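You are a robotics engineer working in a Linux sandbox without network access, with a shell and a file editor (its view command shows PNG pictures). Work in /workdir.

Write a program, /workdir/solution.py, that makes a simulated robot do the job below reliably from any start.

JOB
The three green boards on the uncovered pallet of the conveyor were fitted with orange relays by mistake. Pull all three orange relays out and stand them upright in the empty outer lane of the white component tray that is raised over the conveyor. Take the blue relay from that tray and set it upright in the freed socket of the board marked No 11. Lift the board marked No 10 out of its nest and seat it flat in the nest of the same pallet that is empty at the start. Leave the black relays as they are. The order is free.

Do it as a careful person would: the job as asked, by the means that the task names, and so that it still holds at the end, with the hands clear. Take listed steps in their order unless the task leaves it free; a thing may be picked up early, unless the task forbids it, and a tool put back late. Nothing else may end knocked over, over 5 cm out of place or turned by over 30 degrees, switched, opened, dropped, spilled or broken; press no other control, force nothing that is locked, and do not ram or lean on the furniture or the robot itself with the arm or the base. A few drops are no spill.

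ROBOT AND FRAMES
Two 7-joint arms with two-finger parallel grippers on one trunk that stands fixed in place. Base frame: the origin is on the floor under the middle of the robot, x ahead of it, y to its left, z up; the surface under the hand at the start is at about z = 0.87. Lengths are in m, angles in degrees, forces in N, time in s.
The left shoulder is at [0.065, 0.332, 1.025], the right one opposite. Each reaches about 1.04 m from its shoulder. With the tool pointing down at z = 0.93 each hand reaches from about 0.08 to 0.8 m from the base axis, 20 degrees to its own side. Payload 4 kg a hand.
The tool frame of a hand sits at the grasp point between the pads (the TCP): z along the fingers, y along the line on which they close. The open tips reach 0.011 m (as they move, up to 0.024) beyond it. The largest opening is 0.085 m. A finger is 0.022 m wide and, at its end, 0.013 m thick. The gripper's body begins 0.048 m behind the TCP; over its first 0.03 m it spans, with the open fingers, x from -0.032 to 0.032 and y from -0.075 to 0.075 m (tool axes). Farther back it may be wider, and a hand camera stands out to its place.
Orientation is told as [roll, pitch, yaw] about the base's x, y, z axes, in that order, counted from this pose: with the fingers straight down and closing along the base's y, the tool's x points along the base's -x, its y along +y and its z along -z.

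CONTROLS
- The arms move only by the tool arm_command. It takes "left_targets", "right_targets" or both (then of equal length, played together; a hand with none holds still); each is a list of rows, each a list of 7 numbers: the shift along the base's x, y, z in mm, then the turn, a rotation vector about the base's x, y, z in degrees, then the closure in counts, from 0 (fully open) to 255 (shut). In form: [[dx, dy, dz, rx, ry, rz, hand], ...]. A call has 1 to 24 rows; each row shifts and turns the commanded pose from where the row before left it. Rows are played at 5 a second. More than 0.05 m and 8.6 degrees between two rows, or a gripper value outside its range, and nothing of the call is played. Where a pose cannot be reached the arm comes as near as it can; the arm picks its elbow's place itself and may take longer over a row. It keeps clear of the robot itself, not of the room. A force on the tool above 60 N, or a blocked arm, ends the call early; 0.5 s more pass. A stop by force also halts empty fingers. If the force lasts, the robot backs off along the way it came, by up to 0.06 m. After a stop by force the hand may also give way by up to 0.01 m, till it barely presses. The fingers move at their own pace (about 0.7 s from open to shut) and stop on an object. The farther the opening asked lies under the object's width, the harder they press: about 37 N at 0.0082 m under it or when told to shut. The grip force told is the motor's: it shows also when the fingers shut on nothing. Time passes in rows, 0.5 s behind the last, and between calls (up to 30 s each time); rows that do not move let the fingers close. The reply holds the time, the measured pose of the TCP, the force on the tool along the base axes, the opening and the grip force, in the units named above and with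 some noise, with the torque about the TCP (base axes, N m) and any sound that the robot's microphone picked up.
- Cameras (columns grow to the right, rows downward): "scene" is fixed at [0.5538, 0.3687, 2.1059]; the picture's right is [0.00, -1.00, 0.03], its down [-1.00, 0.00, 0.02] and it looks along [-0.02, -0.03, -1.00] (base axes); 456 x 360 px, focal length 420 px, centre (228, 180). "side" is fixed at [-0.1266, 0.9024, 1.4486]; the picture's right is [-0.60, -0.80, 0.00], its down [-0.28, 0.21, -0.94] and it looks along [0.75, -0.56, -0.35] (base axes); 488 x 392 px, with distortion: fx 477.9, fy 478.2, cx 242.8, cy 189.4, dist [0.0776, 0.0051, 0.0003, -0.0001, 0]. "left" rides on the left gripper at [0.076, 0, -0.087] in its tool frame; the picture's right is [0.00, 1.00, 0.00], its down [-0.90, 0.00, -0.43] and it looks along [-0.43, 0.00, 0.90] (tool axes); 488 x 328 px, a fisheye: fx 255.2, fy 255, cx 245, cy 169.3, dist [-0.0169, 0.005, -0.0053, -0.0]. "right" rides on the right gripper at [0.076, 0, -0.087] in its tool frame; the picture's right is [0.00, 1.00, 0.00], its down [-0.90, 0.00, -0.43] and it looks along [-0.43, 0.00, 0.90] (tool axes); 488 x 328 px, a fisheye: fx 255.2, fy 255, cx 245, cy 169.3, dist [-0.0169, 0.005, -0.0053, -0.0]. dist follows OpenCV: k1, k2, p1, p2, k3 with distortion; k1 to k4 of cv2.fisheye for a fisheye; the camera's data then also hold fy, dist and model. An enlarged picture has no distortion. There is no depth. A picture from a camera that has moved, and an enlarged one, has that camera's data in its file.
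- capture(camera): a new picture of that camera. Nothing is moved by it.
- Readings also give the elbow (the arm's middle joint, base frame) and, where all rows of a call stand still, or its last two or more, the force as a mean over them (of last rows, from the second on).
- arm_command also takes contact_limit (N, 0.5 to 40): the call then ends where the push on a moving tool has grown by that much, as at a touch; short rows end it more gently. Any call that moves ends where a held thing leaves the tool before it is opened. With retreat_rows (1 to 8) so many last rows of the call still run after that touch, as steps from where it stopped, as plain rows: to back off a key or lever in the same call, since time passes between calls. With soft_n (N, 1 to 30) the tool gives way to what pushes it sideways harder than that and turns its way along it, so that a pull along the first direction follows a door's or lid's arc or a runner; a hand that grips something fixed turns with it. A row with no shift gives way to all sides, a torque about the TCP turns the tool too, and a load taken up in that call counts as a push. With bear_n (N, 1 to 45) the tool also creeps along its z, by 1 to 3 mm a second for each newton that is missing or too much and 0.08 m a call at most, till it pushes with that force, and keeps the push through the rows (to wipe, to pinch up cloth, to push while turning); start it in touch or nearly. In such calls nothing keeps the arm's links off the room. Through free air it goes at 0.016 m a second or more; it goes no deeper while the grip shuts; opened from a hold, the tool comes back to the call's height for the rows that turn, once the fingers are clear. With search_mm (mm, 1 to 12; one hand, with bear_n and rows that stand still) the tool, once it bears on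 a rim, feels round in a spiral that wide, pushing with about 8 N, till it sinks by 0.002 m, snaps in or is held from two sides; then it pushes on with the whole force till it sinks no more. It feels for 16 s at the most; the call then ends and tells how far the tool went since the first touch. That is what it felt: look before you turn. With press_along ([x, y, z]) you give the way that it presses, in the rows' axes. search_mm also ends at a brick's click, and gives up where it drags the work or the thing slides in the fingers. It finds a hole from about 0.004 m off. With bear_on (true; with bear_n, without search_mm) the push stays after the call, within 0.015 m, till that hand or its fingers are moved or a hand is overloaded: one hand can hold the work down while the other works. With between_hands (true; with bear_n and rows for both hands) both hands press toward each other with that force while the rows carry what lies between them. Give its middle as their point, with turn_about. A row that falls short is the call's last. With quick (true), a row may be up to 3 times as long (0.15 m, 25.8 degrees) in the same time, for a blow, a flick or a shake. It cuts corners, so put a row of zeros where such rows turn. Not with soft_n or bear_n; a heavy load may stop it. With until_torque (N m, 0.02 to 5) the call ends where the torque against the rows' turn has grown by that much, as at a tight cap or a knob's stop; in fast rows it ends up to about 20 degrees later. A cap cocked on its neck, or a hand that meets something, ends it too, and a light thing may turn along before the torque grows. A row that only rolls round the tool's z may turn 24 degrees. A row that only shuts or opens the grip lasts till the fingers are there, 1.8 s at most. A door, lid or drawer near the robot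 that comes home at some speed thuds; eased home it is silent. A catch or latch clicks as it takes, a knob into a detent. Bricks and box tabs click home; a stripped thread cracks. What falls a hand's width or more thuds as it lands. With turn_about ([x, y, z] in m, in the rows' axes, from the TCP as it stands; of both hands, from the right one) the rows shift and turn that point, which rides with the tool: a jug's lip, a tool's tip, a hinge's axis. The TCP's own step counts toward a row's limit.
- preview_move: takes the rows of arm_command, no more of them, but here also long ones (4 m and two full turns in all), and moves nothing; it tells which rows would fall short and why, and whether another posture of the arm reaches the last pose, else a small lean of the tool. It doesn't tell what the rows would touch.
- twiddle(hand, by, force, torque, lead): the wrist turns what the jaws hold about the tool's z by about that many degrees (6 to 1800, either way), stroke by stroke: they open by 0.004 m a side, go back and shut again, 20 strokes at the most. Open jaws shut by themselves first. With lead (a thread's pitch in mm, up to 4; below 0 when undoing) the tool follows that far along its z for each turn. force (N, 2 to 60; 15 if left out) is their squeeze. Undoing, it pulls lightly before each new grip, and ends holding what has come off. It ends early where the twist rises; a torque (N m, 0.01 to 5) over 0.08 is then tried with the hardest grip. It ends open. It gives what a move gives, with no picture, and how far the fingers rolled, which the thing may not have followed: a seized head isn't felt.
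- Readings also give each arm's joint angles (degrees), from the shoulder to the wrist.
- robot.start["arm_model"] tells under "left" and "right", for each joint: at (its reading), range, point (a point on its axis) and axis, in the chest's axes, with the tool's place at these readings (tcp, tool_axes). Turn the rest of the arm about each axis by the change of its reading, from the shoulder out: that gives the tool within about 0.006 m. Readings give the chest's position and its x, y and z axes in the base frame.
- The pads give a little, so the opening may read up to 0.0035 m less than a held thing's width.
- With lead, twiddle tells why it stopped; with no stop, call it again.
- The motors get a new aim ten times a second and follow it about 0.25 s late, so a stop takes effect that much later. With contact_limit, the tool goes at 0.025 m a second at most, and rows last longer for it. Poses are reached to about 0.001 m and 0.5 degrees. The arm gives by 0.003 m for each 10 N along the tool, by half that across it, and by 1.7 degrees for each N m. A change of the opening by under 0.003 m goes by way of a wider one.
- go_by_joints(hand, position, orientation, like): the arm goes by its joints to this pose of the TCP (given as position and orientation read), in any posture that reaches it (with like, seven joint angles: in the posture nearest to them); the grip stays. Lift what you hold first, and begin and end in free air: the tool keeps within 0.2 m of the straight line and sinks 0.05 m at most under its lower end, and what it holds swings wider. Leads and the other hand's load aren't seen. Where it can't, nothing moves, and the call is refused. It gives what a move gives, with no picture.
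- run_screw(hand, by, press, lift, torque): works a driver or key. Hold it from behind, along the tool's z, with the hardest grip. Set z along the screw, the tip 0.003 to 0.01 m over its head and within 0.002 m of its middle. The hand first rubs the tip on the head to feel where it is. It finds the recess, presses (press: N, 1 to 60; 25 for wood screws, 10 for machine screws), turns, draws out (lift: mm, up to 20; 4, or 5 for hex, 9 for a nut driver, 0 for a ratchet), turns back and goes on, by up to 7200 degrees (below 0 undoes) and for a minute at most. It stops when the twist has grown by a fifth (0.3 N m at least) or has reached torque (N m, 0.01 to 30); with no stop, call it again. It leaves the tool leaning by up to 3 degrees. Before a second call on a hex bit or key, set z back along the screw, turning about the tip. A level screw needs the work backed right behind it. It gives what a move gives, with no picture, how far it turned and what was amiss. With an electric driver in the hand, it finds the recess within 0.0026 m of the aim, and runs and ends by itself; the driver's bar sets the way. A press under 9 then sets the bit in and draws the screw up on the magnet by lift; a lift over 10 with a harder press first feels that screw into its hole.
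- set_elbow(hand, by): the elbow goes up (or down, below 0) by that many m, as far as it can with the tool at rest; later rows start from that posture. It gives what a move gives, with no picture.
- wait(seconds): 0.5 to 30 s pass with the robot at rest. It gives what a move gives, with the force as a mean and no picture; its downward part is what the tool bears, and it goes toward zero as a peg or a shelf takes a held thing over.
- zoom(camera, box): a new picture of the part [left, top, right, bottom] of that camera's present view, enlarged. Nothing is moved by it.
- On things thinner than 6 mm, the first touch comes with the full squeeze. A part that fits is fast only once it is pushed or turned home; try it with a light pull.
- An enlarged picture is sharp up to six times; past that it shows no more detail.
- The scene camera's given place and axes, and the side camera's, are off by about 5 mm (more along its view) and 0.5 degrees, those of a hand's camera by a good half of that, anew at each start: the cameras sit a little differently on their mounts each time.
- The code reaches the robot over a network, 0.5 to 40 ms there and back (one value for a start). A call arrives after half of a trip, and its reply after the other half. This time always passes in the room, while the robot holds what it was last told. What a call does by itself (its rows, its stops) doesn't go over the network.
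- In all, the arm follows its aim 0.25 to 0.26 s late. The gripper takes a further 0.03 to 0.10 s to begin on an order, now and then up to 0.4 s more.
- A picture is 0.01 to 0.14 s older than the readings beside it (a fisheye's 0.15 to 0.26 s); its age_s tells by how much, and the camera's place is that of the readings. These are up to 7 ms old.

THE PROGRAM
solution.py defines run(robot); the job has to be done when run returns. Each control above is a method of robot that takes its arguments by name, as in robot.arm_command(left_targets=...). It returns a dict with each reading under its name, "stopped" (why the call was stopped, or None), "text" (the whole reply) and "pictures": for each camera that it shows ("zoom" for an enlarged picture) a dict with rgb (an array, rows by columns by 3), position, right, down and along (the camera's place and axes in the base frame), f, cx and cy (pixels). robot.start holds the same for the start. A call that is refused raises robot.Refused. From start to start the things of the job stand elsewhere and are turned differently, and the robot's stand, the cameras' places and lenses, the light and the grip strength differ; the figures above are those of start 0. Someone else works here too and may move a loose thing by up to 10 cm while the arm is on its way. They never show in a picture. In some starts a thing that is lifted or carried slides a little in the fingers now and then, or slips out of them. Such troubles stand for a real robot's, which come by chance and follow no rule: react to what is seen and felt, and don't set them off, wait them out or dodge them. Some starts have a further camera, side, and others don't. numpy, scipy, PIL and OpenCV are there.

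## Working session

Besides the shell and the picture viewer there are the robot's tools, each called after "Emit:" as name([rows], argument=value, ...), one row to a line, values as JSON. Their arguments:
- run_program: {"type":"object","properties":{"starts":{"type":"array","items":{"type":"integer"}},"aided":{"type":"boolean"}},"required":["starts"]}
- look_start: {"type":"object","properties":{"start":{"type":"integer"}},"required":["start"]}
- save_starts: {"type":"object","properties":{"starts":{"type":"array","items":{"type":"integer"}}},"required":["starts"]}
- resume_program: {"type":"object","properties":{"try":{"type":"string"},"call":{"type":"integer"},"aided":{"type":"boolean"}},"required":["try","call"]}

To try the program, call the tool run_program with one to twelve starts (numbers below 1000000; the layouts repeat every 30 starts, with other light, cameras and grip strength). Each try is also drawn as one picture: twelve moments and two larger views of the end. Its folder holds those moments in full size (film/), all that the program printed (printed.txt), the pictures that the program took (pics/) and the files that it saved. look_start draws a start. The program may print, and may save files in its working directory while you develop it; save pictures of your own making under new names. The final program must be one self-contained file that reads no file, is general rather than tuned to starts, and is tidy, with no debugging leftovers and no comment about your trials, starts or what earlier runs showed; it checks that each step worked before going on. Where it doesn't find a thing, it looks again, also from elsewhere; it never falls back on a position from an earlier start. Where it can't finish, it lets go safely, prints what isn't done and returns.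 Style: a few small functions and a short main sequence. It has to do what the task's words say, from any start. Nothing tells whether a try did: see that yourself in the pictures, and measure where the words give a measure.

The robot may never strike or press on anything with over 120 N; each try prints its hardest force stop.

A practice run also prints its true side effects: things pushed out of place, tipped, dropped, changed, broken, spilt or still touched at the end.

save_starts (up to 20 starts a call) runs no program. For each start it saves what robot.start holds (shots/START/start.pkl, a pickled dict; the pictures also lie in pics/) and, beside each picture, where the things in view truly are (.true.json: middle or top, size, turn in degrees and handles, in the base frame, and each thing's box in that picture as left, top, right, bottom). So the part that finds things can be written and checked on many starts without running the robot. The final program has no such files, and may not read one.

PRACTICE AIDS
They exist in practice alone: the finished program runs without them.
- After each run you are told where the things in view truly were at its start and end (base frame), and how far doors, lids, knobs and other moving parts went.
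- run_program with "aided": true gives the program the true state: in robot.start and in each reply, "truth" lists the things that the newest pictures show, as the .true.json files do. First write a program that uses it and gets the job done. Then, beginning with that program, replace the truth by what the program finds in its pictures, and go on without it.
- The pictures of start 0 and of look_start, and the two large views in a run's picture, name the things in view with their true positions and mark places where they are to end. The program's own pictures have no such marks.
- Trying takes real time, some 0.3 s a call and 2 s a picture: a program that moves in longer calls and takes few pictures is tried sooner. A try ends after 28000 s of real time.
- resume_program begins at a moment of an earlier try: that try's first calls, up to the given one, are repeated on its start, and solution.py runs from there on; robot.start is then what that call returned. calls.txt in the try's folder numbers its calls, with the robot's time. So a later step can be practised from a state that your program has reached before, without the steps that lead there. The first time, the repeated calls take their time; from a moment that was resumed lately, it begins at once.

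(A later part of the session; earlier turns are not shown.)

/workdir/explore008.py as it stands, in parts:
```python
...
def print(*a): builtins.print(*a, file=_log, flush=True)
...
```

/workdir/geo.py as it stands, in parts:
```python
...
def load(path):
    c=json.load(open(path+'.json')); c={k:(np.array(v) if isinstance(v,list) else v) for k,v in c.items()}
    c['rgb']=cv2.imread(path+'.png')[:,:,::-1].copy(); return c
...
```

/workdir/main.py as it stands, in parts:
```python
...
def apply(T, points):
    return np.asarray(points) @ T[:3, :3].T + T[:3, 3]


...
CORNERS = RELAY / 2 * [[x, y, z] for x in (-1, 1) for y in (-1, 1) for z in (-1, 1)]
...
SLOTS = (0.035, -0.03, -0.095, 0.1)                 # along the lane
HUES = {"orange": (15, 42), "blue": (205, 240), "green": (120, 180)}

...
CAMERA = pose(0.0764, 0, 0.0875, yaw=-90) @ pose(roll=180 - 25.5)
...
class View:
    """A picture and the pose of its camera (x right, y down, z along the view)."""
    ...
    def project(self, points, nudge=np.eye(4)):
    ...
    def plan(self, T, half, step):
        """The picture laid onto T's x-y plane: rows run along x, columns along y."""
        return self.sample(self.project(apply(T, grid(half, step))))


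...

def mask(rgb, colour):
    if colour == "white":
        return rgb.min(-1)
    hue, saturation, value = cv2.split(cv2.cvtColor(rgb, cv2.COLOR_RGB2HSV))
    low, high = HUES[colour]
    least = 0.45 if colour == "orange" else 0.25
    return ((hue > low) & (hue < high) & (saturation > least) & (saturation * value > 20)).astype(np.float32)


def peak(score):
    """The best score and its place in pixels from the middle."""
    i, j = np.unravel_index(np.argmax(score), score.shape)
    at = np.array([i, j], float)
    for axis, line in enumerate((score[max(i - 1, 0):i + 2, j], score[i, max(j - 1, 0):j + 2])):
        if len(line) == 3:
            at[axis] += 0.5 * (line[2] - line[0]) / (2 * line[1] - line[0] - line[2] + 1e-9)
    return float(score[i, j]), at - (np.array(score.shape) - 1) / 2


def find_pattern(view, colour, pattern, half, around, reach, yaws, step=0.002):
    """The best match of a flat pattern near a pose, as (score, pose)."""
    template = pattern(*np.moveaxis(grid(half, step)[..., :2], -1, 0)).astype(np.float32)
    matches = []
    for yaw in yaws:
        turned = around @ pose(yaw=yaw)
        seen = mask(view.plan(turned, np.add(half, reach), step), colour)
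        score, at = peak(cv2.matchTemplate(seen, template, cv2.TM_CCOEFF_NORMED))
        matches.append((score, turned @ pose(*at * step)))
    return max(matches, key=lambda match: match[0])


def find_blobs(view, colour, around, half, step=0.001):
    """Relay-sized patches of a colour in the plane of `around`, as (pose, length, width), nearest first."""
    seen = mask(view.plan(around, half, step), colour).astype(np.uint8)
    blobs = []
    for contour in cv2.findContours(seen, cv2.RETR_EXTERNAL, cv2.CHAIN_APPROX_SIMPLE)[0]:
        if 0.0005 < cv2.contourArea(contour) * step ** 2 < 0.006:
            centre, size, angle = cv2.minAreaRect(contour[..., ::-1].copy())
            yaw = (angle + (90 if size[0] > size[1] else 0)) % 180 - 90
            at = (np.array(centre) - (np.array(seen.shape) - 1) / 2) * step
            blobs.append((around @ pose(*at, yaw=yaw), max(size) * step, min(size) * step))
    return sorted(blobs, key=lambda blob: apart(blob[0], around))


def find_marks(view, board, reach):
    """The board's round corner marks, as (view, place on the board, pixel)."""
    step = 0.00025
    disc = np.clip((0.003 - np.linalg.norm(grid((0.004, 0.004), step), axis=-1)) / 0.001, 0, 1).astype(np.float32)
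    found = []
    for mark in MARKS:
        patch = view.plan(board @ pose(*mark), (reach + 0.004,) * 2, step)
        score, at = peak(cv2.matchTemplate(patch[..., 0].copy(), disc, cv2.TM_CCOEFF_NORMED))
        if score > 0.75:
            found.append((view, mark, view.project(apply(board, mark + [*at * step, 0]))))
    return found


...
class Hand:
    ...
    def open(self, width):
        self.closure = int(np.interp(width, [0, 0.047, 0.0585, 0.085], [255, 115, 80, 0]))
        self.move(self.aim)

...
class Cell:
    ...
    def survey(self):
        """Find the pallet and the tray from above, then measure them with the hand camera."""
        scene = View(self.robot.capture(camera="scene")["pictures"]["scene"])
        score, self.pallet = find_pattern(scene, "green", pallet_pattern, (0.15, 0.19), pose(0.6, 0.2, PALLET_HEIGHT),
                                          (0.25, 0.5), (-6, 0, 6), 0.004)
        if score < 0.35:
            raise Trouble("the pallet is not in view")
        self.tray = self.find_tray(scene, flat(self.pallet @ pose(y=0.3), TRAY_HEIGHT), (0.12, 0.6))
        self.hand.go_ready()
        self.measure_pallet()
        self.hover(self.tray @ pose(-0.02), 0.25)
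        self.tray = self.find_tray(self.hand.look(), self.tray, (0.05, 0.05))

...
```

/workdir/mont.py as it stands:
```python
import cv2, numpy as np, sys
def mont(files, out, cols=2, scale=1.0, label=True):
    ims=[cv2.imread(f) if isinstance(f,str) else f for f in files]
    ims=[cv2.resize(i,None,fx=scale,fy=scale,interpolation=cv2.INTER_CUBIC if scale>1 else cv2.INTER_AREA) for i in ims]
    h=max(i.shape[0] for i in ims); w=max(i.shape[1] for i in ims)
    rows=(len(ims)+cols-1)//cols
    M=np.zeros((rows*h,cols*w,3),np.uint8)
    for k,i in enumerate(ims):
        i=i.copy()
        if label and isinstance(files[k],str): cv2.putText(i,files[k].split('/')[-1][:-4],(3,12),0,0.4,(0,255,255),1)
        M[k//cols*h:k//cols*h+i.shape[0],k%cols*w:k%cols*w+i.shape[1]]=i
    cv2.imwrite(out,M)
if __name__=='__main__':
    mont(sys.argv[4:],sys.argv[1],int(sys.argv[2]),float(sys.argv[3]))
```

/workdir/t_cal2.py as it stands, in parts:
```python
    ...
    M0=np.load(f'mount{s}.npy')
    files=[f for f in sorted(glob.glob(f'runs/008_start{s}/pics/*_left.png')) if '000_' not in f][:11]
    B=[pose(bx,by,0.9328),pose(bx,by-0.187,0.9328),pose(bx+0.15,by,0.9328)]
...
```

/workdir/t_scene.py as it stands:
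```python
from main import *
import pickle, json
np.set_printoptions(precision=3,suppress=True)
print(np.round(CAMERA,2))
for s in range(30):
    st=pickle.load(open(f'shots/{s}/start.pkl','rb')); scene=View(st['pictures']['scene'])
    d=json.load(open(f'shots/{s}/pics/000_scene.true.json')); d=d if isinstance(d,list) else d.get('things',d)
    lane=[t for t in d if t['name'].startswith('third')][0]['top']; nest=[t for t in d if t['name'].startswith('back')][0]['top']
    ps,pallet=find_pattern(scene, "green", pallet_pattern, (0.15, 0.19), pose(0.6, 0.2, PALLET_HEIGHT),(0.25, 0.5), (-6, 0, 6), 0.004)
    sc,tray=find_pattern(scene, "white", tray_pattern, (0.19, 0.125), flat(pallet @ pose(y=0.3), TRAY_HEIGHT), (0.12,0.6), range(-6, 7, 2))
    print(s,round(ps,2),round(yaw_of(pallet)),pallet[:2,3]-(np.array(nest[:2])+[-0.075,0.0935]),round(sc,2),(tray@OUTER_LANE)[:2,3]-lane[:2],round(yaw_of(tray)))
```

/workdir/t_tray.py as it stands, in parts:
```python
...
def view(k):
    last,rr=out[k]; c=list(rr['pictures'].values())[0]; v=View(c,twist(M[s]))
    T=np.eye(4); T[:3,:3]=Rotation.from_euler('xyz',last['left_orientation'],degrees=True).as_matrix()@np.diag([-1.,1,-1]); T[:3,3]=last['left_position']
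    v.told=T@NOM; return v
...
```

View /workdir/v/m1.png

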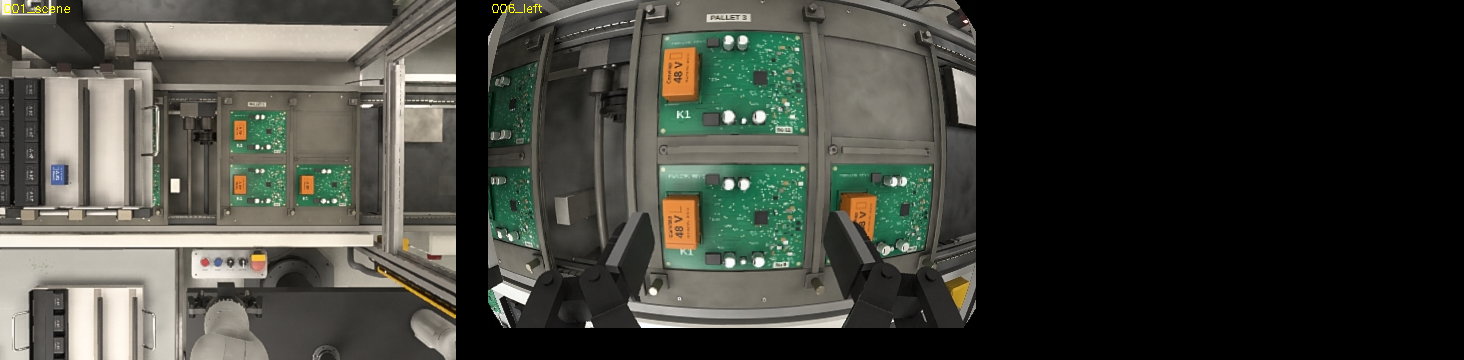

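View /workdir/v/m2.png

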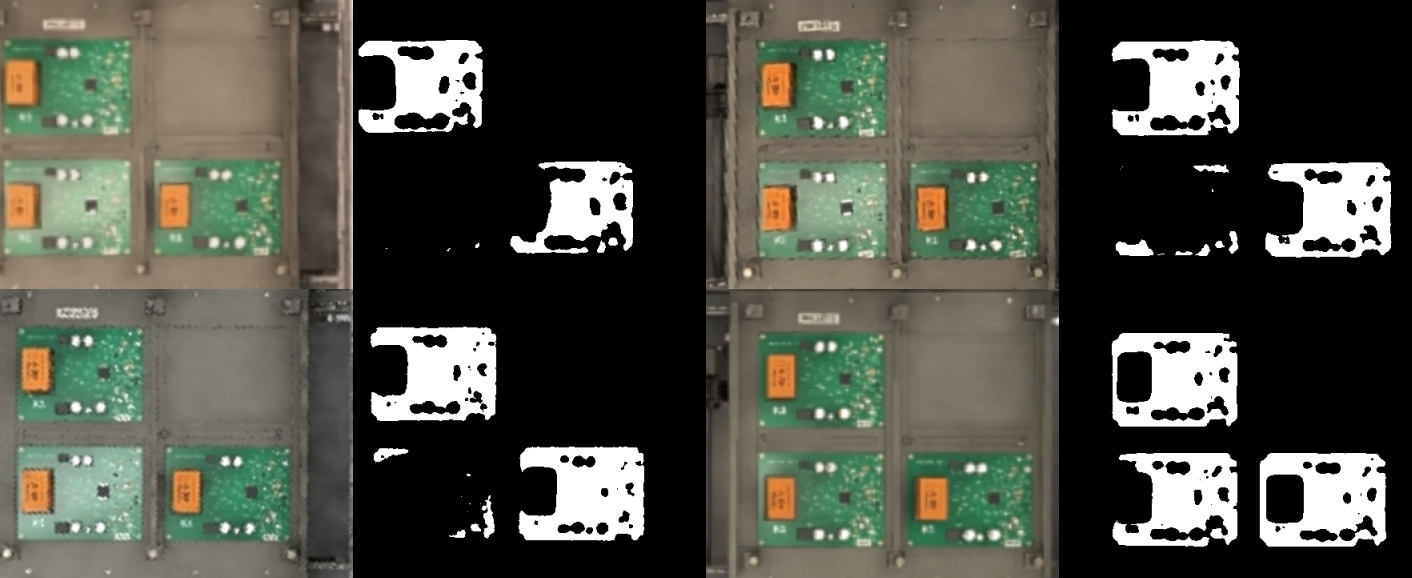

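```bash
cd /workdir && python3 - <<'E'
s=open('main.py').read()
a=s.index('def mask(rgb'); b=s.index('def peak(')
s=s[:a]+'''def relay_mask(rgb, colour):
    hue, saturation, value = cv2.split(cv2.cvtColor(rgb, cv2.COLOR_RGB2HSV))
    low, high, least = TINTS[colour]
    return (hue > low) & (hue < high) & (saturation > least) & (saturation * value > 20)


def greenness(rgb):
    """High on a board, its parts included. A channel difference holds up under glare."""
    green = np.clip((rgb[..., 1] - rgb[..., 0] - 5) / 12, 0, 1)
    return cv2.morphologyEx(np.maximum(green, relay_mask(rgb, "orange")), cv2.MORPH_CLOSE, np.ones((7, 7)))


def whiteness(rgb):
    return rgb.min(-1)


'''+s[b:]
s=s.replace('HUES = {"orange": (15, 42), "blue": (205, 240), "green": (120, 180)}','TINTS = {"orange": (15, 42, 0.45), "blue": (205, 240, 0.25)}     # range of hue, least saturation')
s=s.replace('def find_pattern(view, colour, pattern,','def find_pattern(view, measure, pattern,').replace('seen = mask(view.plan(turned, np.add(half, reach), step), colour)','seen = measure(view.plan(turned, np.add(half, reach), step))')
s=s.replace('seen = mask(view.plan(around, half, step), colour)','seen = relay_mask(view.plan(around, half, step), colour)')
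s=s.replace('"green"','greenness').replace('"white"','whiteness').replace('(-6, 0, 6), 0.004)','(-6, 0, 6))').replace(', yaws, step=0.002):',', yaws):').replace('''as (score, pose)."""
''','''as (score, pose)."""
    step = 0.002
''')
open('main.py','w').write(s)
s=open('t_scene.py').read()
s=s.replace('"green"','greenness').replace('"white"','whiteness').replace(', 0.004)',')').replace('print(np.round(CAMERA,2))','')
open('t_scene.py','w').write(s)
E
python3 t_scene.py | cut -c1-28 | paste - - - - - ; cat main.py devtail.py > solution.py
```

```text
0 1.0 -6 [0.288 0.436] 0.33 	1 0.67 0 [0.005 0.003] 0.75 	2 1.0 -6 [0.306 0.287] 0.25 	3 0.62 0 [0.005 0.007] 0.77 	4 1.0 -6 [0.286 0.381] 0.29 
5 0.64 0 [ 0.002 -0.002] 0.7	6 0.66 0 [-0.007  0.006] 0.7	7 0.65 0 [-0.003 -0.006] 0.8	8 0.61 0 [ 0.006 -0.001] 0.7	9 1.0 -6 [0.296 0.45 ] 0.32 
10 1.0 -6 [0.278 0.355] 0.31	11 0.66 0 [0.012 0.016] 0.77	12 0.66 0 [-0.001 -0.002] 0.	13 1.0 -6 [0.293 0.374] 0.31	14 0.67 0 [-0.001  0.007] 0.
15 1.0 -6 [0.289 0.409] 0.32	16 0.68 0 [0.001 0.009] 0.76	17 1.0 0 [ 0.149 -0.182] 0.5	18 1.0 0 [0.25  0.425] 0.51 	19 0.63 0 [-0.003  0.   ] 0.
20 0.61 0 [-0.002 -0.007] 0.	21 0.6 0 [0.01  0.004] 0.79 	22 1.0 -6 [0.267 0.388] 0.31	23 1.0 -6 [0.279 0.369] 0.41	24 0.68 0 [ 0.014 -0.011] 0.
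25 1.0 -6 [0.289 0.393] 0.26	26 1.0 -6 [0.285 0.343] 0.3 	27 0.93 6 [0.29  0.102] 0.5 	28 0.66 0 [0.023 0.003] 0.77	29 1.0 -6 [0.301 0.439] 0.3 
```

Emit:
run_program(starts=[0], aided=true)

```text
start 0: the program ran to its end; ended at 0 s after 1 calls; force stops 0; side effects: none; picture: runs/010_start0/film.png
truly, at the start (base frame, m): relay middle [0.524, 0.3, 0.948], turned -90.0 degrees; third lane of the cell component tray top [0.631, 0.635, 1.064], turned -90.0 degrees; relay middle [0.674, 0.3, 0.948], turned -90.0 degrees; relay middle [0.524, 0.113, 0.948], turned -90.0 degrees; relay middle [0.551, 0.747, 1.079], turned -90.0 degrees; relay socket of board No 11 top [0.674, 0.3, 0.933], turned -90.0 degrees; circuit board middle [0.522, 0.061, 0.941], turned -90.0 degrees; back right nest of pallet 3 top [0.672, 0.061, 0.931], turned -90.0 degrees; main switch middle [0.295, -0.335, 0.79], turned to 90.0 degrees (shut 0.0, open 90.0); emergency stop cover middle [0.291, 0.244, 0.903], turned to -0.0 degrees (shut 0.0, open 135.0); conveyor direction switch middle [0.292, 0.323, 0.885], turned to 0.0 degrees (shut -45.0, open 45.0); conveyor emergency stop middle [0.292, 0.244, 0.897], slid to 0.0 (shut 0.0, open 0.007); conveyor key switch middle [0.292, 0.287, 0.885], turned to 0.0 degrees (shut 0.0, open 90.0); conveyor start button middle [0.292, 0.36, 0.875], slid to -0.0 (shut 0.0, open 0.004); conveyor stop button middle [0.292, 0.398, 0.875], slid to -0.0 (shut 0.0, open 0.004); circuit board middle [0.522, 0.248, 0.941], turned -90.0 degrees
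truly, at the end (base frame, m): relay middle [0.524, 0.3, 0.948], turned -90.0 degrees; third lane of the cell component tray top [0.631, 0.635, 1.064], turned -90.0 degrees; relay middle [0.674, 0.3, 0.948], turned -90.0 degrees; relay middle [0.524, 0.113, 0.948], turned -90.0 degrees; relay middle [0.551, 0.747, 1.079], turned -90.0 degrees; relay socket of board No 11 top [0.674, 0.3, 0.933], turned -90.0 degrees; circuit board middle [0.522, 0.061, 0.941], turned -90.0 degrees; back right nest of pallet 3 top [0.672, 0.061, 0.931], turned -90.0 degrees; main switch middle [0.295, -0.335, 0.79], turned to 90.0 degrees (shut 0.0, open 90.0); emergency stop cover middle [0.291, 0.244, 0.903], turned to -0.0 degrees (shut 0.0, open 135.0); conveyor direction switch middle [0.292, 0.323, 0.885], turned to 0.0 degrees (shut -45.0, open 45.0); conveyor emergency stop middle [0.292, 0.244, 0.897], slid to 0.0 (shut 0.0, open 0.007); conveyor key switch middle [0.292, 0.287, 0.885], turned to 0.0 degrees (shut 0.0, open 90.0); conveyor start button middle [0.292, 0.36, 0.875], slid to -0.0 (shut 0.0, open 0.004); conveyor stop button middle [0.292, 0.398, 0.875], slid to -0.0 (shut 0.0, open 0.004); circuit board middle [0.522, 0.248, 0.941], turned -90.0 degrees
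truly, parts that move: main switch turns from 0 (shut) to 90 (open) degrees: 90 at the start, 90 to 90 on the way, 90 at the end; emergency stop cover turns from 0 (shut) to 135 (open) degrees: -0 at the start, -0 to -0 on the way, -0 at the end; conveyor direction switch turns from -45 (shut) to 45 (open) degrees: 0 at the start, 0 to 0 on the way, 0 at the end; conveyor emergency stop slides from 0 (shut) to 7 (open) mm: 0 at the start, 0 to 0 on the way, 0 at the end; conveyor key switch turns from 0 (shut) to 90 (open) degrees: 0 at the start, 0 to 0 on the way, 0 at the end; conveyor start button slides from 0 (shut) to 4 (open) mm: -0 at the start, -0 to -0 on the way, -0 at the end; conveyor stop button slides from 0 (shut) to 4 (open) mm: -0 at the start, -0 to -0 on the way, -0 at the end
Traceback (most recent call last):
  File "solution.py", line 688, in run
    try: _run(_Spy(robot))
         ~~~~^^^^^^^^^^^^^
  File "solution.py", line 617, in run
    cell.survey()
    ~~~~~~~~~~~^^
  File "solution.py", line 390, in survey
    self.tray = self.find_tray(scene, flat(self.pallet @ pose(y=0.3), TRAY_HEIGHT), (0.12, 0.6))
                ~~~~~~~~~~~~~~^^^^^^^^^^^^^^^^^^^^^^^^^^^^^^^^^^^^^^^^^^^^^^^^^^^^^^^^^^^^^^^^^^
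  File "solution.py", line 399, in find_tray
    raise Trouble("the tray is not in view")
<run_path>.Trouble: the tray is not in view
```

```bash
cd /workdir && python3 - <<'E'
s=open('main.py').read()
s=s.replace('''def find_pattern(view''','''def best_match(image, template):
    """Score and place of the best correlation. A faint chequer keeps blank parts from scoring."""
    chequer = 0.03 * (np.indices(image.shape).sum(0) % 2)
    return peak(cv2.matchTemplate(np.float32(image + chequer), np.float32(template), cv2.TM_CCOEFF_NORMED))


def find_pattern(view''')
s=s.replace("peak(cv2.matchTemplate(seen, template, cv2.TM_CCOEFF_NORMED))","best_match(seen, template)")
s=s.replace("peak(cv2.matchTemplate(patch[..., 0].copy(), disc, cv2.TM_CCOEFF_NORMED))","best_match(patch[..., 0] / 255, disc)")
s=s.replace("-1, 0)).astype(np.float32)\n    matches","-1, 0))\n    matches").replace("0.001, 0, 1).astype(np.float32)","0.001, 0, 1)")
s=s.replace("return rgb.min(-1)","return rgb.min(-1) / 255")
open('main.py','w').write(s)
E
python3 t_scene.py | cut -c1-32 | paste - - - - ; cat main.py devtail.py > solution.py
```

```text
0 0.67 0 [-0.005 -0.002] 0.77 [ 	1 0.67 0 [0.005 0.003] 0.75 [0.0	2 0.64 0 [-0.006  0.003] 0.78 [-	3 0.62 0 [0.005 0.007] 0.77 [0.0
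4 0.68 0 [-0.001 -0.022] 0.77 [-	5 0.64 0 [ 0.002 -0.002] 0.79 [ 	6 0.66 0 [-0.007  0.006] 0.76 [-	7 0.65 0 [-0.003 -0.006] 0.82 [0
8 0.61 0 [ 0.006 -0.001] 0.76 [ 	9 0.59 0 [-0.006  0.006] 0.79 [0	10 0.66 0 [-0.008 -0.004] 0.76 [	11 0.66 0 [0.012 0.016] 0.77 [0.
12 0.66 0 [-0.001 -0.002] 0.78 [	13 0.65 0 [0.01  0.011] 0.77 [0.	14 0.67 0 [-0.001  0.007] 0.8 [0	15 0.65 0 [-0.003  0.01 ] 0.77 [
16 0.68 0 [0.001 0.009] 0.76 [0.	17 0.61 0 [-0.005  0.   ] 0.54 [	18 0.62 0 [ 0.001 -0.007] 0.79 [	19 0.63 0 [-0.003  0.   ] 0.78 [
20 0.61 0 [-0.002 -0.007] 0.78 [	21 0.6 0 [0.01  0.004] 0.79 [0.0	22 0.67 0 [-0.003  0.001] 0.61 [	23 0.66 0 [-0.007  0.006] 0.79 [
24 0.68 0 [ 0.014 -0.011] 0.74 [	25 0.66 0 [-0.002 -0.007] 0.73 [	26 0.66 0 [ 0.002 -0.008] 0.78 [	27 0.66 0 [-0.003 -0.009] 0.79 [
28 0.66 0 [0.023 0.003] 0.77 [0.	29 0.64 0 [0.001 0.007] 0.77 [0.		
```

Emit:
run_program(starts=[0], aided=true)

```text
start 0: the program ran to its end; ended at 286 s after 255 calls; force stops 0; side effects: none; picture: runs/011_start0/film.png
truly, at the start (base frame, m): relay middle [0.524, 0.3, 0.948], turned -90.0 degrees; third lane of the cell component tray top [0.631, 0.635, 1.064], turned -90.0 degrees; relay middle [0.674, 0.3, 0.948], turned -90.0 degrees; relay middle [0.524, 0.113, 0.948], turned -90.0 degrees; relay middle [0.551, 0.747, 1.079], turned -90.0 degrees; relay socket of board No 11 top [0.674, 0.3, 0.933], turned -90.0 degrees; circuit board middle [0.522, 0.061, 0.941], turned -90.0 degrees; back right nest of pallet 3 top [0.672, 0.061, 0.931], turned -90.0 degrees; main switch middle [0.295, -0.335, 0.79], turned to 90.0 degrees (shut 0.0, open 90.0); emergency stop cover middle [0.291, 0.244, 0.903], turned to -0.0 degrees (shut 0.0, open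 135.0); conveyor direction switch middle [0.292, 0.323, 0.885], turned to 0.0 degrees (shut -45.0, open 45.0); conveyor emergency stop middle [0.292, 0.244, 0.897], slid to 0.0 (shut 0.0, open 0.007); conveyor key switch middle [0.292, 0.287, 0.885], turned to 0.0 degrees (shut 0.0, open 90.0); conveyor start button middle [0.292, 0.36, 0.875], slid to -0.0 (shut 0.0, open 0.004); conveyor stop button middle [0.292, 0.398, 0.875], slid to -0.0 (shut 0.0, open 0.004); circuit board middle [0.522, 0.248, 0.941], turned -90.0 degrees
truly, at the end (base frame, m): relay middle [0.673, 0.634, 1.079], turned -88.0 degrees; third lane of the cell component tray top [0.631, 0.635, 1.064], turned -90.0 degrees; relay middle [0.609, 0.634, 1.079], turned -90.0 degrees; relay middle [0.544, 0.632, 1.079], turned -89.0 degrees; relay middle [0.675, 0.3, 0.948], turned -90.0 degrees; relay socket of board No 11 top [0.675, 0.3, 0.933], turned -90.0 degrees; circuit board middle [0.523, 0.06, 0.941], turned -90.0 degrees; back right nest of pallet 3 top [0.673, 0.061, 0.931], turned -90.0 degrees; circuit board middle [0.522, 0.248, 0.941], turned -90.0 degrees; board pallet middle [0.598, 0.162, 0.945], turned -90.0 degrees; circuit board middle [0.673, 0.248, 0.941], turned -90.0 degrees; main switch middle [0.295, -0.335, 0.79], turned to 90.0 degrees (shut 0.0, open 90.0); emergency stop cover middle [0.291, 0.244, 0.903], turned to -0.0 degrees (shut 0.0, open 135.0); conveyor emergency stop middle [0.292, 0.244, 0.897], slid to 0.0 (shut 0.0, open 0.007); conveyor key switch middle [0.292, 0.287, 0.885], turned to 0.0 degrees (shut 0.0, open 90.0); conveyor direction switch middle [0.292, 0.323, 0.885], turned to 0.0 degrees (shut -45.0, open 45.0)
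truly, parts that move: main switch turns from 0 (shut) to 90 (open) degrees: 90 at the start, 90 to 90 on the way, 90 at the end; emergency stop cover turns from 0 (shut) to 135 (open) degrees: -0 at the start, -0 to -0 on the way, -0 at the end; conveyor direction switch turns from -45 (shut) to 45 (open) degrees: 0 at the start, 0 to 0 on the way, 0 at the end; conveyor emergency stop slides from 0 (shut) to 7 (open) mm: 0 at the start, 0 to 0 on the way, 0 at the end; conveyor key switch turns from 0 (shut) to 90 (open) degrees: 0 at the start, 0 to 0 on the way, 0 at the end; conveyor start button slides from 0 (shut) to 4 (open) mm: -0 at the start, -0 to -0 on the way, -0 at the end; conveyor stop button slides from 0 (shut) to 4 (open) mm: -0 at the start, -0 to -0 on the way, -0 at the end
Could not place the blue relay at [0.55 0.75]: stopped in row 4 (left hand): the held thing left the tool; the commanded pose is now the measured one
Could not seat board No 10 in the empty nest: the board is no longer held well
```

```bash
cd /workdir && cut -c1-210 runs/011_start0/log.txt | head -90
```

```text
      truth 1 [('relay', [0.524, 0.3, 0.948], -90.0, 0), ('relay', [0.674, 0.3, 0.948], -90.0, 0), ('relay', [0.524, 0.113, 0.948], -90.0, 0), ('relay', [0.551, 0.747, 1.079], -90.0, 0), ('circu', [0.522, 0.061
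  * find_pattern [view?] -> [0.672, <591.8 152.7 933.0 | r0.0 l-0.0 y0.0>]
  * find_pattern [view?] -> [0.771, <632.2 683.9 1064.0 | r0.0 l-0.0 y0.0>]
2 go_ 10.2 [0.5003, 0.2701, 1.1902] [0.0, 30.0, 179.9] F [0.4, -0.2, 0.4] w 0.0851 q [11, -3, 0, 91, 6, 63, -13] 
      truth 2 [('circu', [0.672, 0.248, 0.941], -90.0, 0)]
3 arm 11.9 [0.5526, 0.2445, 1.0922] [-0.1, 22.0, -179.9] F [-0.7, -0.7, -1.2] w 0.0851 q [8, 11, -5, 90, 7, 58, -16] 
  * find_pattern [view5] -> [0.919, <520.4 242.7 933.0 | r0.0 l-0.0 y0.0>]
  * find_pattern [view5] -> [0.913, <673.3 242.9 933.0 | r0.0 l-0.0 y0.0>]
6 arm 15.2 [0.5523, 0.058, 1.0928] [-0.2, 22.1, -180.0] F [0.4, -0.5, -0.2] w 0.0851 q [30, 22, -8, 75, 18, 66, -42] 
  * find_pattern [view8] -> [0.917, <520.2 56.7 933.0 | r0.0 l-0.0 y0.0>]
  * find_pattern [view8] -> [0.000, <663.7 11.3 933.0 | r0.0 l-0.0 y-12.0>]
9 arm 18.9 [0.566, 0.1082, 1.0786] [-0.1, 14.9, -120.2] F [0.2, -0.8, 0.1] w 0.0851 q [34, 34, 6, 55, 12, 91, -89] 
12 arm 22.3 [0.6153, 0.152, 1.095] [0.0, -0.2, -179.8] F [0.8, 0.2, 0.2] w 0.0851 q [15, 42, -9, 37, 6, 102, -21] 
15 arm 25.8 [0.5659, 0.1966, 1.0792] [0.0, 15.0, 120.0] F [-0.1, -0.3, 0.0] w 0.0851 q [-9, 24, -27, 74, 0, 73, 45] 
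18 arm 29.4 [0.5588, 0.1518, 1.0669] [0.0, 35.0, -180.0] F [-0.3, -0.4, 0.0] w 0.0851 q [31, 10, 3, 102, 25, 39, -44] 
  * calibrate [] -> [<523.0 247.4 933.0 | r0.0 l-0.0 y-0.0>, <672.1 247.5 933.0 | r0.0 l-0.0 y0.0>, <523.1 61.5 933.0 | r0.0 l-0.0 y-0.0>]
  * calibrate [] -> [<523.0 247.5 933.0 | r0.0 l-0.0 y-0.0>, <672.1 247.5 933.0 | r0.0 l-0.0 y0.0>, <523.1 61.5 933.0 | r0.0 l-0.0 y-0.0>]
21 arm 33.4 [0.4974, 0.2448, 1.026] [-0.2, 29.9, 179.9] F [-0.1, -0.7, 0.4] w 0.0851 q [21, 3, 4, 116, 15, 33, -27] 
  * read_label [view23] -> None
24 arm 36.0 [0.6477, 0.2433, 1.024] [-0.3, 29.8, 179.9] F [0.5, 0.3, -0.7] w 0.0851 q [14, 21, 4, 92, 7, 38, -15] 
      truth 24 [('circu', [0.672, 0.602, 0.941], -90.0, 0)]
  * read_label [view26] -> 11
27 arm 39.3 [0.4985, 0.0586, 1.0245] [-0.1, 30.0, 180.0] F [0.1, -0.3, -0.7] w 0.0851 q [49, 15, 7, 101, 26, 44, -58] 
  * read_label [view29] -> 10
30 arm 45.4 [0.5887, 0.6816, 1.2053] [0.0, 29.8, 180.0] F [0.8, 0.3, 0.4] w 0.0851 q [-31, 31, 29, 45, -38, 88, 49] 
      truth 30 [('relay', [0.603, 0.81, 1.079], -90.0, 0), ('relay', [0.552, 0.81, 1.079], -90.0, 0), ('relay', [0.655, 0.81, 1.079], -90.0, 0), ('relay', [0.501, 0.81, 1.079], -91.0, 0), ('relay', [0.706, 0.81
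      truth 32 [('relay', [0.524, 0.3, 0.948], -90.0, 0), ('relay', [0.674, 0.3, 0.948], -90.0, 0), ('relay', [0.524, 0.113, 0.948], -90.0, 0)]
  * find_pattern [view33] -> [0.804, <638.3 689.2 1064.0 | r0.0 l-0.0 y0.0>]
      truth 34 [('relay', [0.551, 0.747, 1.079], -90.0, 0), ('circu', [0.522, 0.061, 0.941], -90.0, 0)]
35 arm 49.2 [0.5938, 0.7432, 1.2052] [0.0, 29.9, 180.0] F [0.7, 0.2, 0.0] w 0.0851 q [-41, 41, 27, 26, -43, 96, 47] 
  * find_blobs [view37, orange] -> []
  * find_blobs [view37, blue] -> [[<553.8 747.7 1094.0 | r0.0 l-0.0 y0.0>, 0.051, 0.031]]
38 arm 51.7 [0.5936, 0.6307, 1.2058] [-0.1, 30.0, 180.0] F [0.0, 0.5, 0.2] w 0.0851 q [-23, 26, 31, 54, -35, 83, 47] 
      truth 38 [('relay', [0.757, 0.81, 1.079], -90.0, 0)]
      truth 40 [('relay', [0.603, 0.81, 1.079], -90.0, 0)]
  * find_blobs [view40, orange] -> []
  * find_blobs [view40, blue] -> []
41 arm 56.2 [0.5537, 0.2712, 1.0754] [-0.1, 29.9, 179.9] F [0.3, -0.3, 0.1] w 0.0851 q [25, 6, 17, 103, 4, 42, -11] 
      truth 41 [('circu', [0.522, 0.248, 0.941], -90.0, 0), ('circu', [0.672, 0.248, 0.941], -90.0, 0)]
  * find_blobs [view43, orange] -> [[<526.6 299.0 963.0 | r0.0 l-0.0 y-0.0>, 0.052, 0.033], [<670.6 299.0 963.0 | r0.0 l-0.0 y-0.0>, 0.056, 0.033]]
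  * find_blobs [view43, blue] -> []
44 arm 59.3 [0.5556, 0.0822, 1.075] [-0.2, 29.9, 179.9] F [-0.1, -0.3, 0.6] w 0.0851 q [47, 16, 15, 90, 16, 50, -41] 
  * find_blobs [view46, orange] -> [[<526.6 112.0 963.0 | r0.0 l-0.0 y-0.0>, 0.052, 0.033]]
  * find_blobs [view46, blue] -> []
  * board_is_home [] -> False
  * open_jobs [] -> [[place the orange relay at [0.53 0.3 ], ], [place the orange relay at [0.67 0.3 ], ], [place the orange relay at [0.53 0.11], ], [place the blue relay at [0.55 0.75], ], [seat board No 10 i
48 arm 63.3 [0.5025, 0.2968, 1.0251] [0.0, 30.0, -180.0] F [-0.5, -0.2, 0.1] w 0.0851 q [27, 2, 21, 118, 5, 31, -9] 
  * find_blobs [view50, orange] -> [[<525.1 300.0 963.0 | r0.0 l-0.0 y-0.0>, 0.049, 0.032], [<650.1 300.0 963.0 | r0.0 l-0.0 y-0.0>, 0.033, 0.032]]
  * fit_relay [view52, orange] -> [<524.7 299.9 945.7 | r0.2 l-0.1 y0.1>, 1.000]
  * locate_relay [, orange, <526.6 299.0 948.0 | r0.0 l-0.0 y-0.0>] -> <524.7 299.9 945.7 | r0.2 l-0.1 y0.1>
  * is_home [, orange, <524.7 299.9 945.7 | r0.2 l-0.1 y0.1>] -> False
53 arm 66.0 [0.5174, 0.3002, 1.0153] [-0.1, 29.9, 180.0] F [0.9, -0.2, 0.4] w 0.0851 q [25, 4, 21, 117, 1, 30, -5] 
55 arm 68.1 [0.518, 0.2991, 1.0015] [-0.1, 29.9, 180.0] F [-0.5, 0.1, -0.9] w 0.0472 q [25, 6, 21, 118, 1, 27, -5] 
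57 arm 70.7 [0.5167, 0.3003, 0.9653] [-0.1, 29.9, 180.0] F [-0.2, 1.1, 0.3] w 0.0472 q [23, 9, 20, 122, -3, 19, -2] 
59 arm 73.2 [0.5181, 0.3, 0.9902] [-0.1, 29.9, 180.0] F [0.1, -0.5, -0.4] w 0.032 q [24, 7, 21, 120, 0, 24, -4] 
      truth 59 [('relay', [0.525, 0.3, 0.972], -90.0, 0)]
  * take [, <517.8 299.8 965.7 | r0.2 l29.9 y-0.0>, 0.047, 0.032] -> None
60 arm 77.3 [0.6657, 0.633, 1.1233] [-0.1, 30.0, -180.0] F [-0.6, -1.2, -0.9] w 0.032 q [-20, 34, 29, 55, -37, 73, 47] 
      truth 60 [('relay', [0.673, 0.633, 1.103], -90.0, 2), ('relay', [0.655, 0.81, 1.079], -90.0, 0), ('circu', [0.672, 0.602, 0.941], -90.0, 0), ('relay', [0.552, 0.81, 1.079], -90.0, 0)]
      truth 61 [('relay', [0.706, 0.81, 1.079], -90.0, 0)]
      truth 62 [('relay', [0.674, 0.3, 0.948], -90.0, 0)]
  * fit_relay [view62, orange] -> [<673.0 633.1 1100.3 | r2.3 l0.8 y-0.7>, 0.676]
  * held_relay [orange] -> <673.0 633.1 1100.3 | r2.3 l0.8 y-0.7>
      truth 63 [('relay', [0.673, 0.634, 1.079], -88.0, 0), ('relay', [0.524, 0.113, 0.948], -90.0, 0)]
      truth 64 [('relay', [0.674, 0.633, 1.08], -88.0, 0), ('relay', [0.551, 0.747, 1.079], -90.0, 0)]
      truth 65 [('relay', [0.674, 0.633, 1.079], -88.0, 0), ('circu', [0.522, 0.061, 0.941], -90.0, 0), ('relay', [0.757, 0.81, 1.079], -90.0, 0)]
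      truth 66 [('relay', [0.674, 0.634, 1.08], -88.0, 0), ('relay', [0.603, 0.81, 1.079], -90.0, 0)]
      truth 68 [('relay', [0.655, 0.81, 1.079], -90.0, 0), ('circu', [0.672, 0.602, 0.941], -90.0, 0)]
      truth 70 [('relay', [0.675, 0.633, 1.08], -88.0, 0), ('relay', [0.706, 0.81, 1.079], -90.0, 0), ('relay', [0.552, 0.81, 1.079], -90.0, 0)]
      truth 71 [('relay', [0.673, 0.633, 1.08], -88.0, 0)]
72 arm 86.0 [0.6658, 0.6342, 1.1111] [2.6, 29.1, -177.8] F [0.1, -0.4, 1.0] w 0.032 q [-22, 36, 29, 55, -38, 74, 46] stopped in row 4 (left hand): the force on the tool changed by as much as was asked; the comm
      truth 72 [('relay', [0.673, 0.634, 1.079], -88.0, 0), ('relay', [0.674, 0.3, 0.948], -90.0, 0), ('relay', [0.524, 0.113, 0.948], -90.0, 0), ('relay', [0.551, 0.748, 1.079], -90.0, 0)]
      truth 74 [('circu', [0.522, 0.061, 0.941], -90.0, 0), ('relay', [0.757, 0.81, 1.079], -90.0, 0)]
  * fit_relay [view74, orange] -> [<673.1 633.5 1076.2 | r1.1 l-1.5 y1.9>, 0.740]
  * held_relay [orange] -> <673.1 633.5 1076.2 | r1.1 l-1.5 y1.9>
76 arm 89.1 [0.664, 0.6347, 1.1599] [2.6, 29.0, -177.8] F [-1.2, 0.5, 0.7] w 0.0468 q [-24, 36, 29, 44, -38, 82, 41] 
      truth 76 [('relay', [0.603, 0.81, 1.079], -90.0, 0)]
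  * lower [, <673.3 633.2 1079.0 | r0.0 l-0.0 y0.0>, , 0.006, 0.047] -> None
78 arm 91.3 [0.6476, 0.6309, 1.1551] [-0.1, 30.1, 179.6] F [-0.2, 0.0, 0.7] w 0.0848 q [-22, 32, 29, 54, -36, 76, 46] 
      truth 78 [('relay', [0.655, 0.81, 1.079], -90.0, 0)]
      truth 80 [('circu', [0.672, 0.602, 0.941], -90.0, 0)]
  * find_blobs [view80, orange] -> [[<673.7 633.6 1094.0 | r0.0 l-0.0 y1.7>, 0.049, 0.032]]
  * fit_relay [view82, orange] -> [<673.5 633.4 1077.1 | r0.1 l0.1 y2.0>, 1.000]
  * locate_relay [, orange, <673.3 633.2 1079.0 | r0.0 l-0.0 y0.0>] -> <673.5 633.4 1077.1 | r0.1 l0.1 y2.0>
  * is_home [, orange, <673.5 633.4 1077.1 | r0.1 l0.1 y2.0>] -> True
84 arm 97.5 [0.6471, 0.2952, 1.0246] [-0.1, 30.0, 179.8] F [-0.9, -0.1, 0.5] w 0.0848 q [24, 21, 28, 94, -16, 37, 10] 
      truth 84 [('circu', [0.672, 0.248, 0.941], -90.0, 0), ('circu', [0.522, 0.248, 0.941], -90.0, 0), ('circu', [0.522, 0.602, 0.941], -90.0, 0)]
  * find_blobs [view86, orange] -> [[<674.6 299.5 963.0 | r0.0 l-0.0 y-0.0>, 0.050, 0.031]]
  * fit_relay [view88, orange] -> [<674.6 299.6 945.8 | r0.0 l-0.0 y0.0>, 1.000]
  * locate_relay [, orange, <670.6 299.0 948.0 | r0.0 l-0.0 y-0.0>] -> <674.6 299.6 945.8 | r0.0 l-0.0 y0.0>
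```

```bash
cd /workdir && cat > dv.py <<'E'
from main import *
import pickle, glob, os
from mont import mont
def views(run):
    V=pickle.load(open(f'runs/{run}/views.pkl','rb'))
    files=[f for f in sorted(glob.glob(f'runs/{run}/pics/*.png'),key=lambda f:int(os.path.basename(f).split('_')[0])) if not os.path.basename(f).startswith('000') and f.endswith(('_left.png','_zoom.png'))]
    out={}
    if len(files)!=len(V): print('pics',len(files),'views',len(V))
    for d,f in zip(V,files):
        v=View(dict(d['lens'],rgb=cv2.imread(f)[...,::-1]),d['hand']@d['mount']); v.hand=d['hand']; v.file=f; v.n=d['n']; out[d['n']]=v
    return out
def img(v):
    im=np.ascontiguousarray(v.rgb[...,::-1]).astype(np.uint8); cv2.putText(im,str(v.n),(3,14),0,0.5,(0,255,255),1); return im
def box(im,v,T,c=(255,0,255)):
    for p in v.project(apply(T,CORNERS)): cv2.circle(im,tuple(np.round(p-0.5).astype(int).tolist()),2,c,-1)
    return im
if __name__=='__main__':
    import sys
    V=views(sys.argv[1]); mont([img(V[int(n)]) for n in sys.argv[4:]],'v/m1.png',int(sys.argv[2]),float(sys.argv[3]))
E
grep -v truth runs/011_start0/log.txt | grep -E 'fit_|!|held|stopped|take|lower' | cut -c1-220 | tail -42; python3 dv.py 011_start0 4 0.8 52 62 74 26
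```

```text
  * fit_relay [view82, orange] -> [<673.5 633.4 1077.1 | r0.1 l0.1 y2.0>, 1.000]
  * fit_relay [view88, orange] -> [<674.6 299.6 945.8 | r0.0 l-0.0 y0.0>, 1.000]
  * take [, <667.6 299.6 965.8 | r0.0 l30.0 y0.0>, 0.047, 0.032] -> None
  * fit_relay [view98, orange] -> [<609.2 633.8 1099.5 | r1.1 l0.7 y-0.3>, 0.653]
  * held_relay [orange] -> <609.2 633.8 1099.5 | r1.1 l0.7 y-0.3>
108 arm 121.5 [0.6023, 0.6336, 1.1011] [1.0, 29.4, -179.6] F [-0.7, 0.7, 0.9] w 0.0324 q [-22, 27, 29, 71, -37, 67, 54] stopped in row 10 (left hand): the force on the tool changed by as much as was asked; the commanded 
  * fit_relay [view110, orange] -> [<609.0 633.1 1077.1 | r-0.2 l0.2 y-0.3>, 0.705]
  * held_relay [orange] -> <609.0 633.1 1077.1 | r-0.2 l0.2 y-0.3>
  * lower [, <608.3 633.2 1079.0 | r0.0 l-0.0 y0.0>, , 0.006, 0.047] -> None
  * fit_relay [view118, orange] -> [<609.2 633.2 1076.8 | r0.0 l0.1 y-0.1>, 1.000]
  * fit_relay [view124, orange] -> [<524.6 112.5 946.1 | r-0.2 l0.2 y0.0>, 1.000]
  * take [, <517.6 112.6 966.1 | r-0.2 l30.2 y0.1>, 0.047, 0.032] -> None
  * fit_relay [view134, orange] -> [<542.7 634.1 1102.5 | r3.4 l0.1 y-0.6>, 0.739]
  * held_relay [orange] -> <542.7 634.1 1102.5 | r3.4 l0.1 y-0.6>
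137 arm 154.2 [0.538, 0.6335, 1.0977] [3.4, 29.9, -177.5] F [-0.1, -0.1, 0.2] w 0.032 q [-25, 21, 29, 81, -38, 66, 60] stopped in row 10 (left hand): the force on the tool changed by as much as was asked; the commanded 
  * fit_relay [view139, orange] -> [<544.1 632.0 1077.6 | r-2.0 l-0.8 y0.7>, 0.636]
  * held_relay [orange] -> <544.1 632.0 1077.6 | r-2.0 l-0.8 y0.7>
  * lower [, <543.3 633.2 1079.0 | r0.0 l-0.0 y0.0>, , 0.006, 0.047] -> None
  * fit_relay [view147, orange] -> [<544.4 631.9 1076.8 | r-0.1 l-0.0 y1.2>, 1.000]
  * fit_board [view152] -> <672.4 247.8 933.2 | r0.3 l0.1 y-0.0>
  * fit_relay [view158, blue] -> [<551.3 747.3 1076.7 | r0.2 l0.0 y-0.0>, 1.000]
  * take [, <544.3 747.3 1096.7 | r0.2 l30.0 y-0.1>, 0.047, 0.032] -> None
166 arm 183.5 [0.5476, 0.7431, 1.1626] [0.5, 30.0, -179.8] F [2.6, -0.7, 0.9] w 0.0002 q [-40, 32, 26, 50, -40, 85, 59] stopped in row 4 (left hand): the held thing left the tool; the commanded pose is now the measured o
  * fit_board [view186] -> <672.4 247.8 933.3 | r0.3 l0.0 y-0.0>
  * fit_relay [view192, blue] -> [<554.2 746.1 1077.0 | r0.1 l0.1 y-3.4>, 1.000]
  * take [, <547.2 746.5 1097.0 | r0.1 l30.1 y-3.4>, 0.047, 0.032] -> None
  * fit_relay [view204, blue] -> [<674.7 297.8 972.9 | r-0.0 l-0.4 y0.3>, 0.905]
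  * held_relay [blue] -> <674.7 297.8 972.9 | r-0.0 l-0.4 y0.3>
207 arm 230.7 [0.6682, 0.2997, 0.9655] [-0.6, 30.0, -179.7] F [-0.6, -0.4, 0.5] w 0.0321 q [13, 27, 13, 96, -8, 28, 2] stopped in row 11 (left hand): the force on the tool changed by as much as was asked; the commanded 
  * fit_relay [view209, blue] -> [<675.2 300.1 945.8 | r2.3 l0.2 y-0.3>, 0.786]
  * held_relay [blue] -> <675.2 300.1 945.8 | r2.3 l0.2 y-0.3>
  * lower [, <674.4 299.8 948.2 | r0.0 l-0.0 y-0.0>, , 0.006, 0.047] -> None
  * fit_relay [view217, blue] -> [<675.3 299.5 945.6 | r0.1 l0.0 y0.4>, 1.000]
  * fit_board [view222] -> <522.4 60.6 933.2 | r0.3 l0.1 y-0.0>
  * take [, <478.9 48.5 962.8 | r0.3 l0.1 y-0.0>, 0.059, 0.044] -> None
  * fit_board [view231] -> <672.6 61.6 957.6 | r-0.5 l0.1 y0.1>
  * held_board [] -> <672.6 61.6 957.6 | r-0.5 l0.1 y0.1>
235 arm 259.3 [0.6282, 0.0497, 0.963] [-0.4, 0.2, -179.8] F [-0.6, 0.5, -0.2] w 0.0438 q [30, 50, 10, 45, -7, 86, -23] stopped in row 10 (left hand): the force on the tool changed by as much as was asked; the commanded 
  * fit_board [view237] -> None
  ! held_board raised the board is no longer held well
  ! lower raised the board is no longer held well
239 arm 265.4 [0.4786, 0.0488, 0.9629] [-0.4, 0.2, -179.8] F [0.0, -0.4, 0.6] w 0.0438 q [40, 30, 9, 82, -4, 69, -30] stopped in row 12 (left hand): the force on the tool changed by as much as was asked; the commanded 
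```

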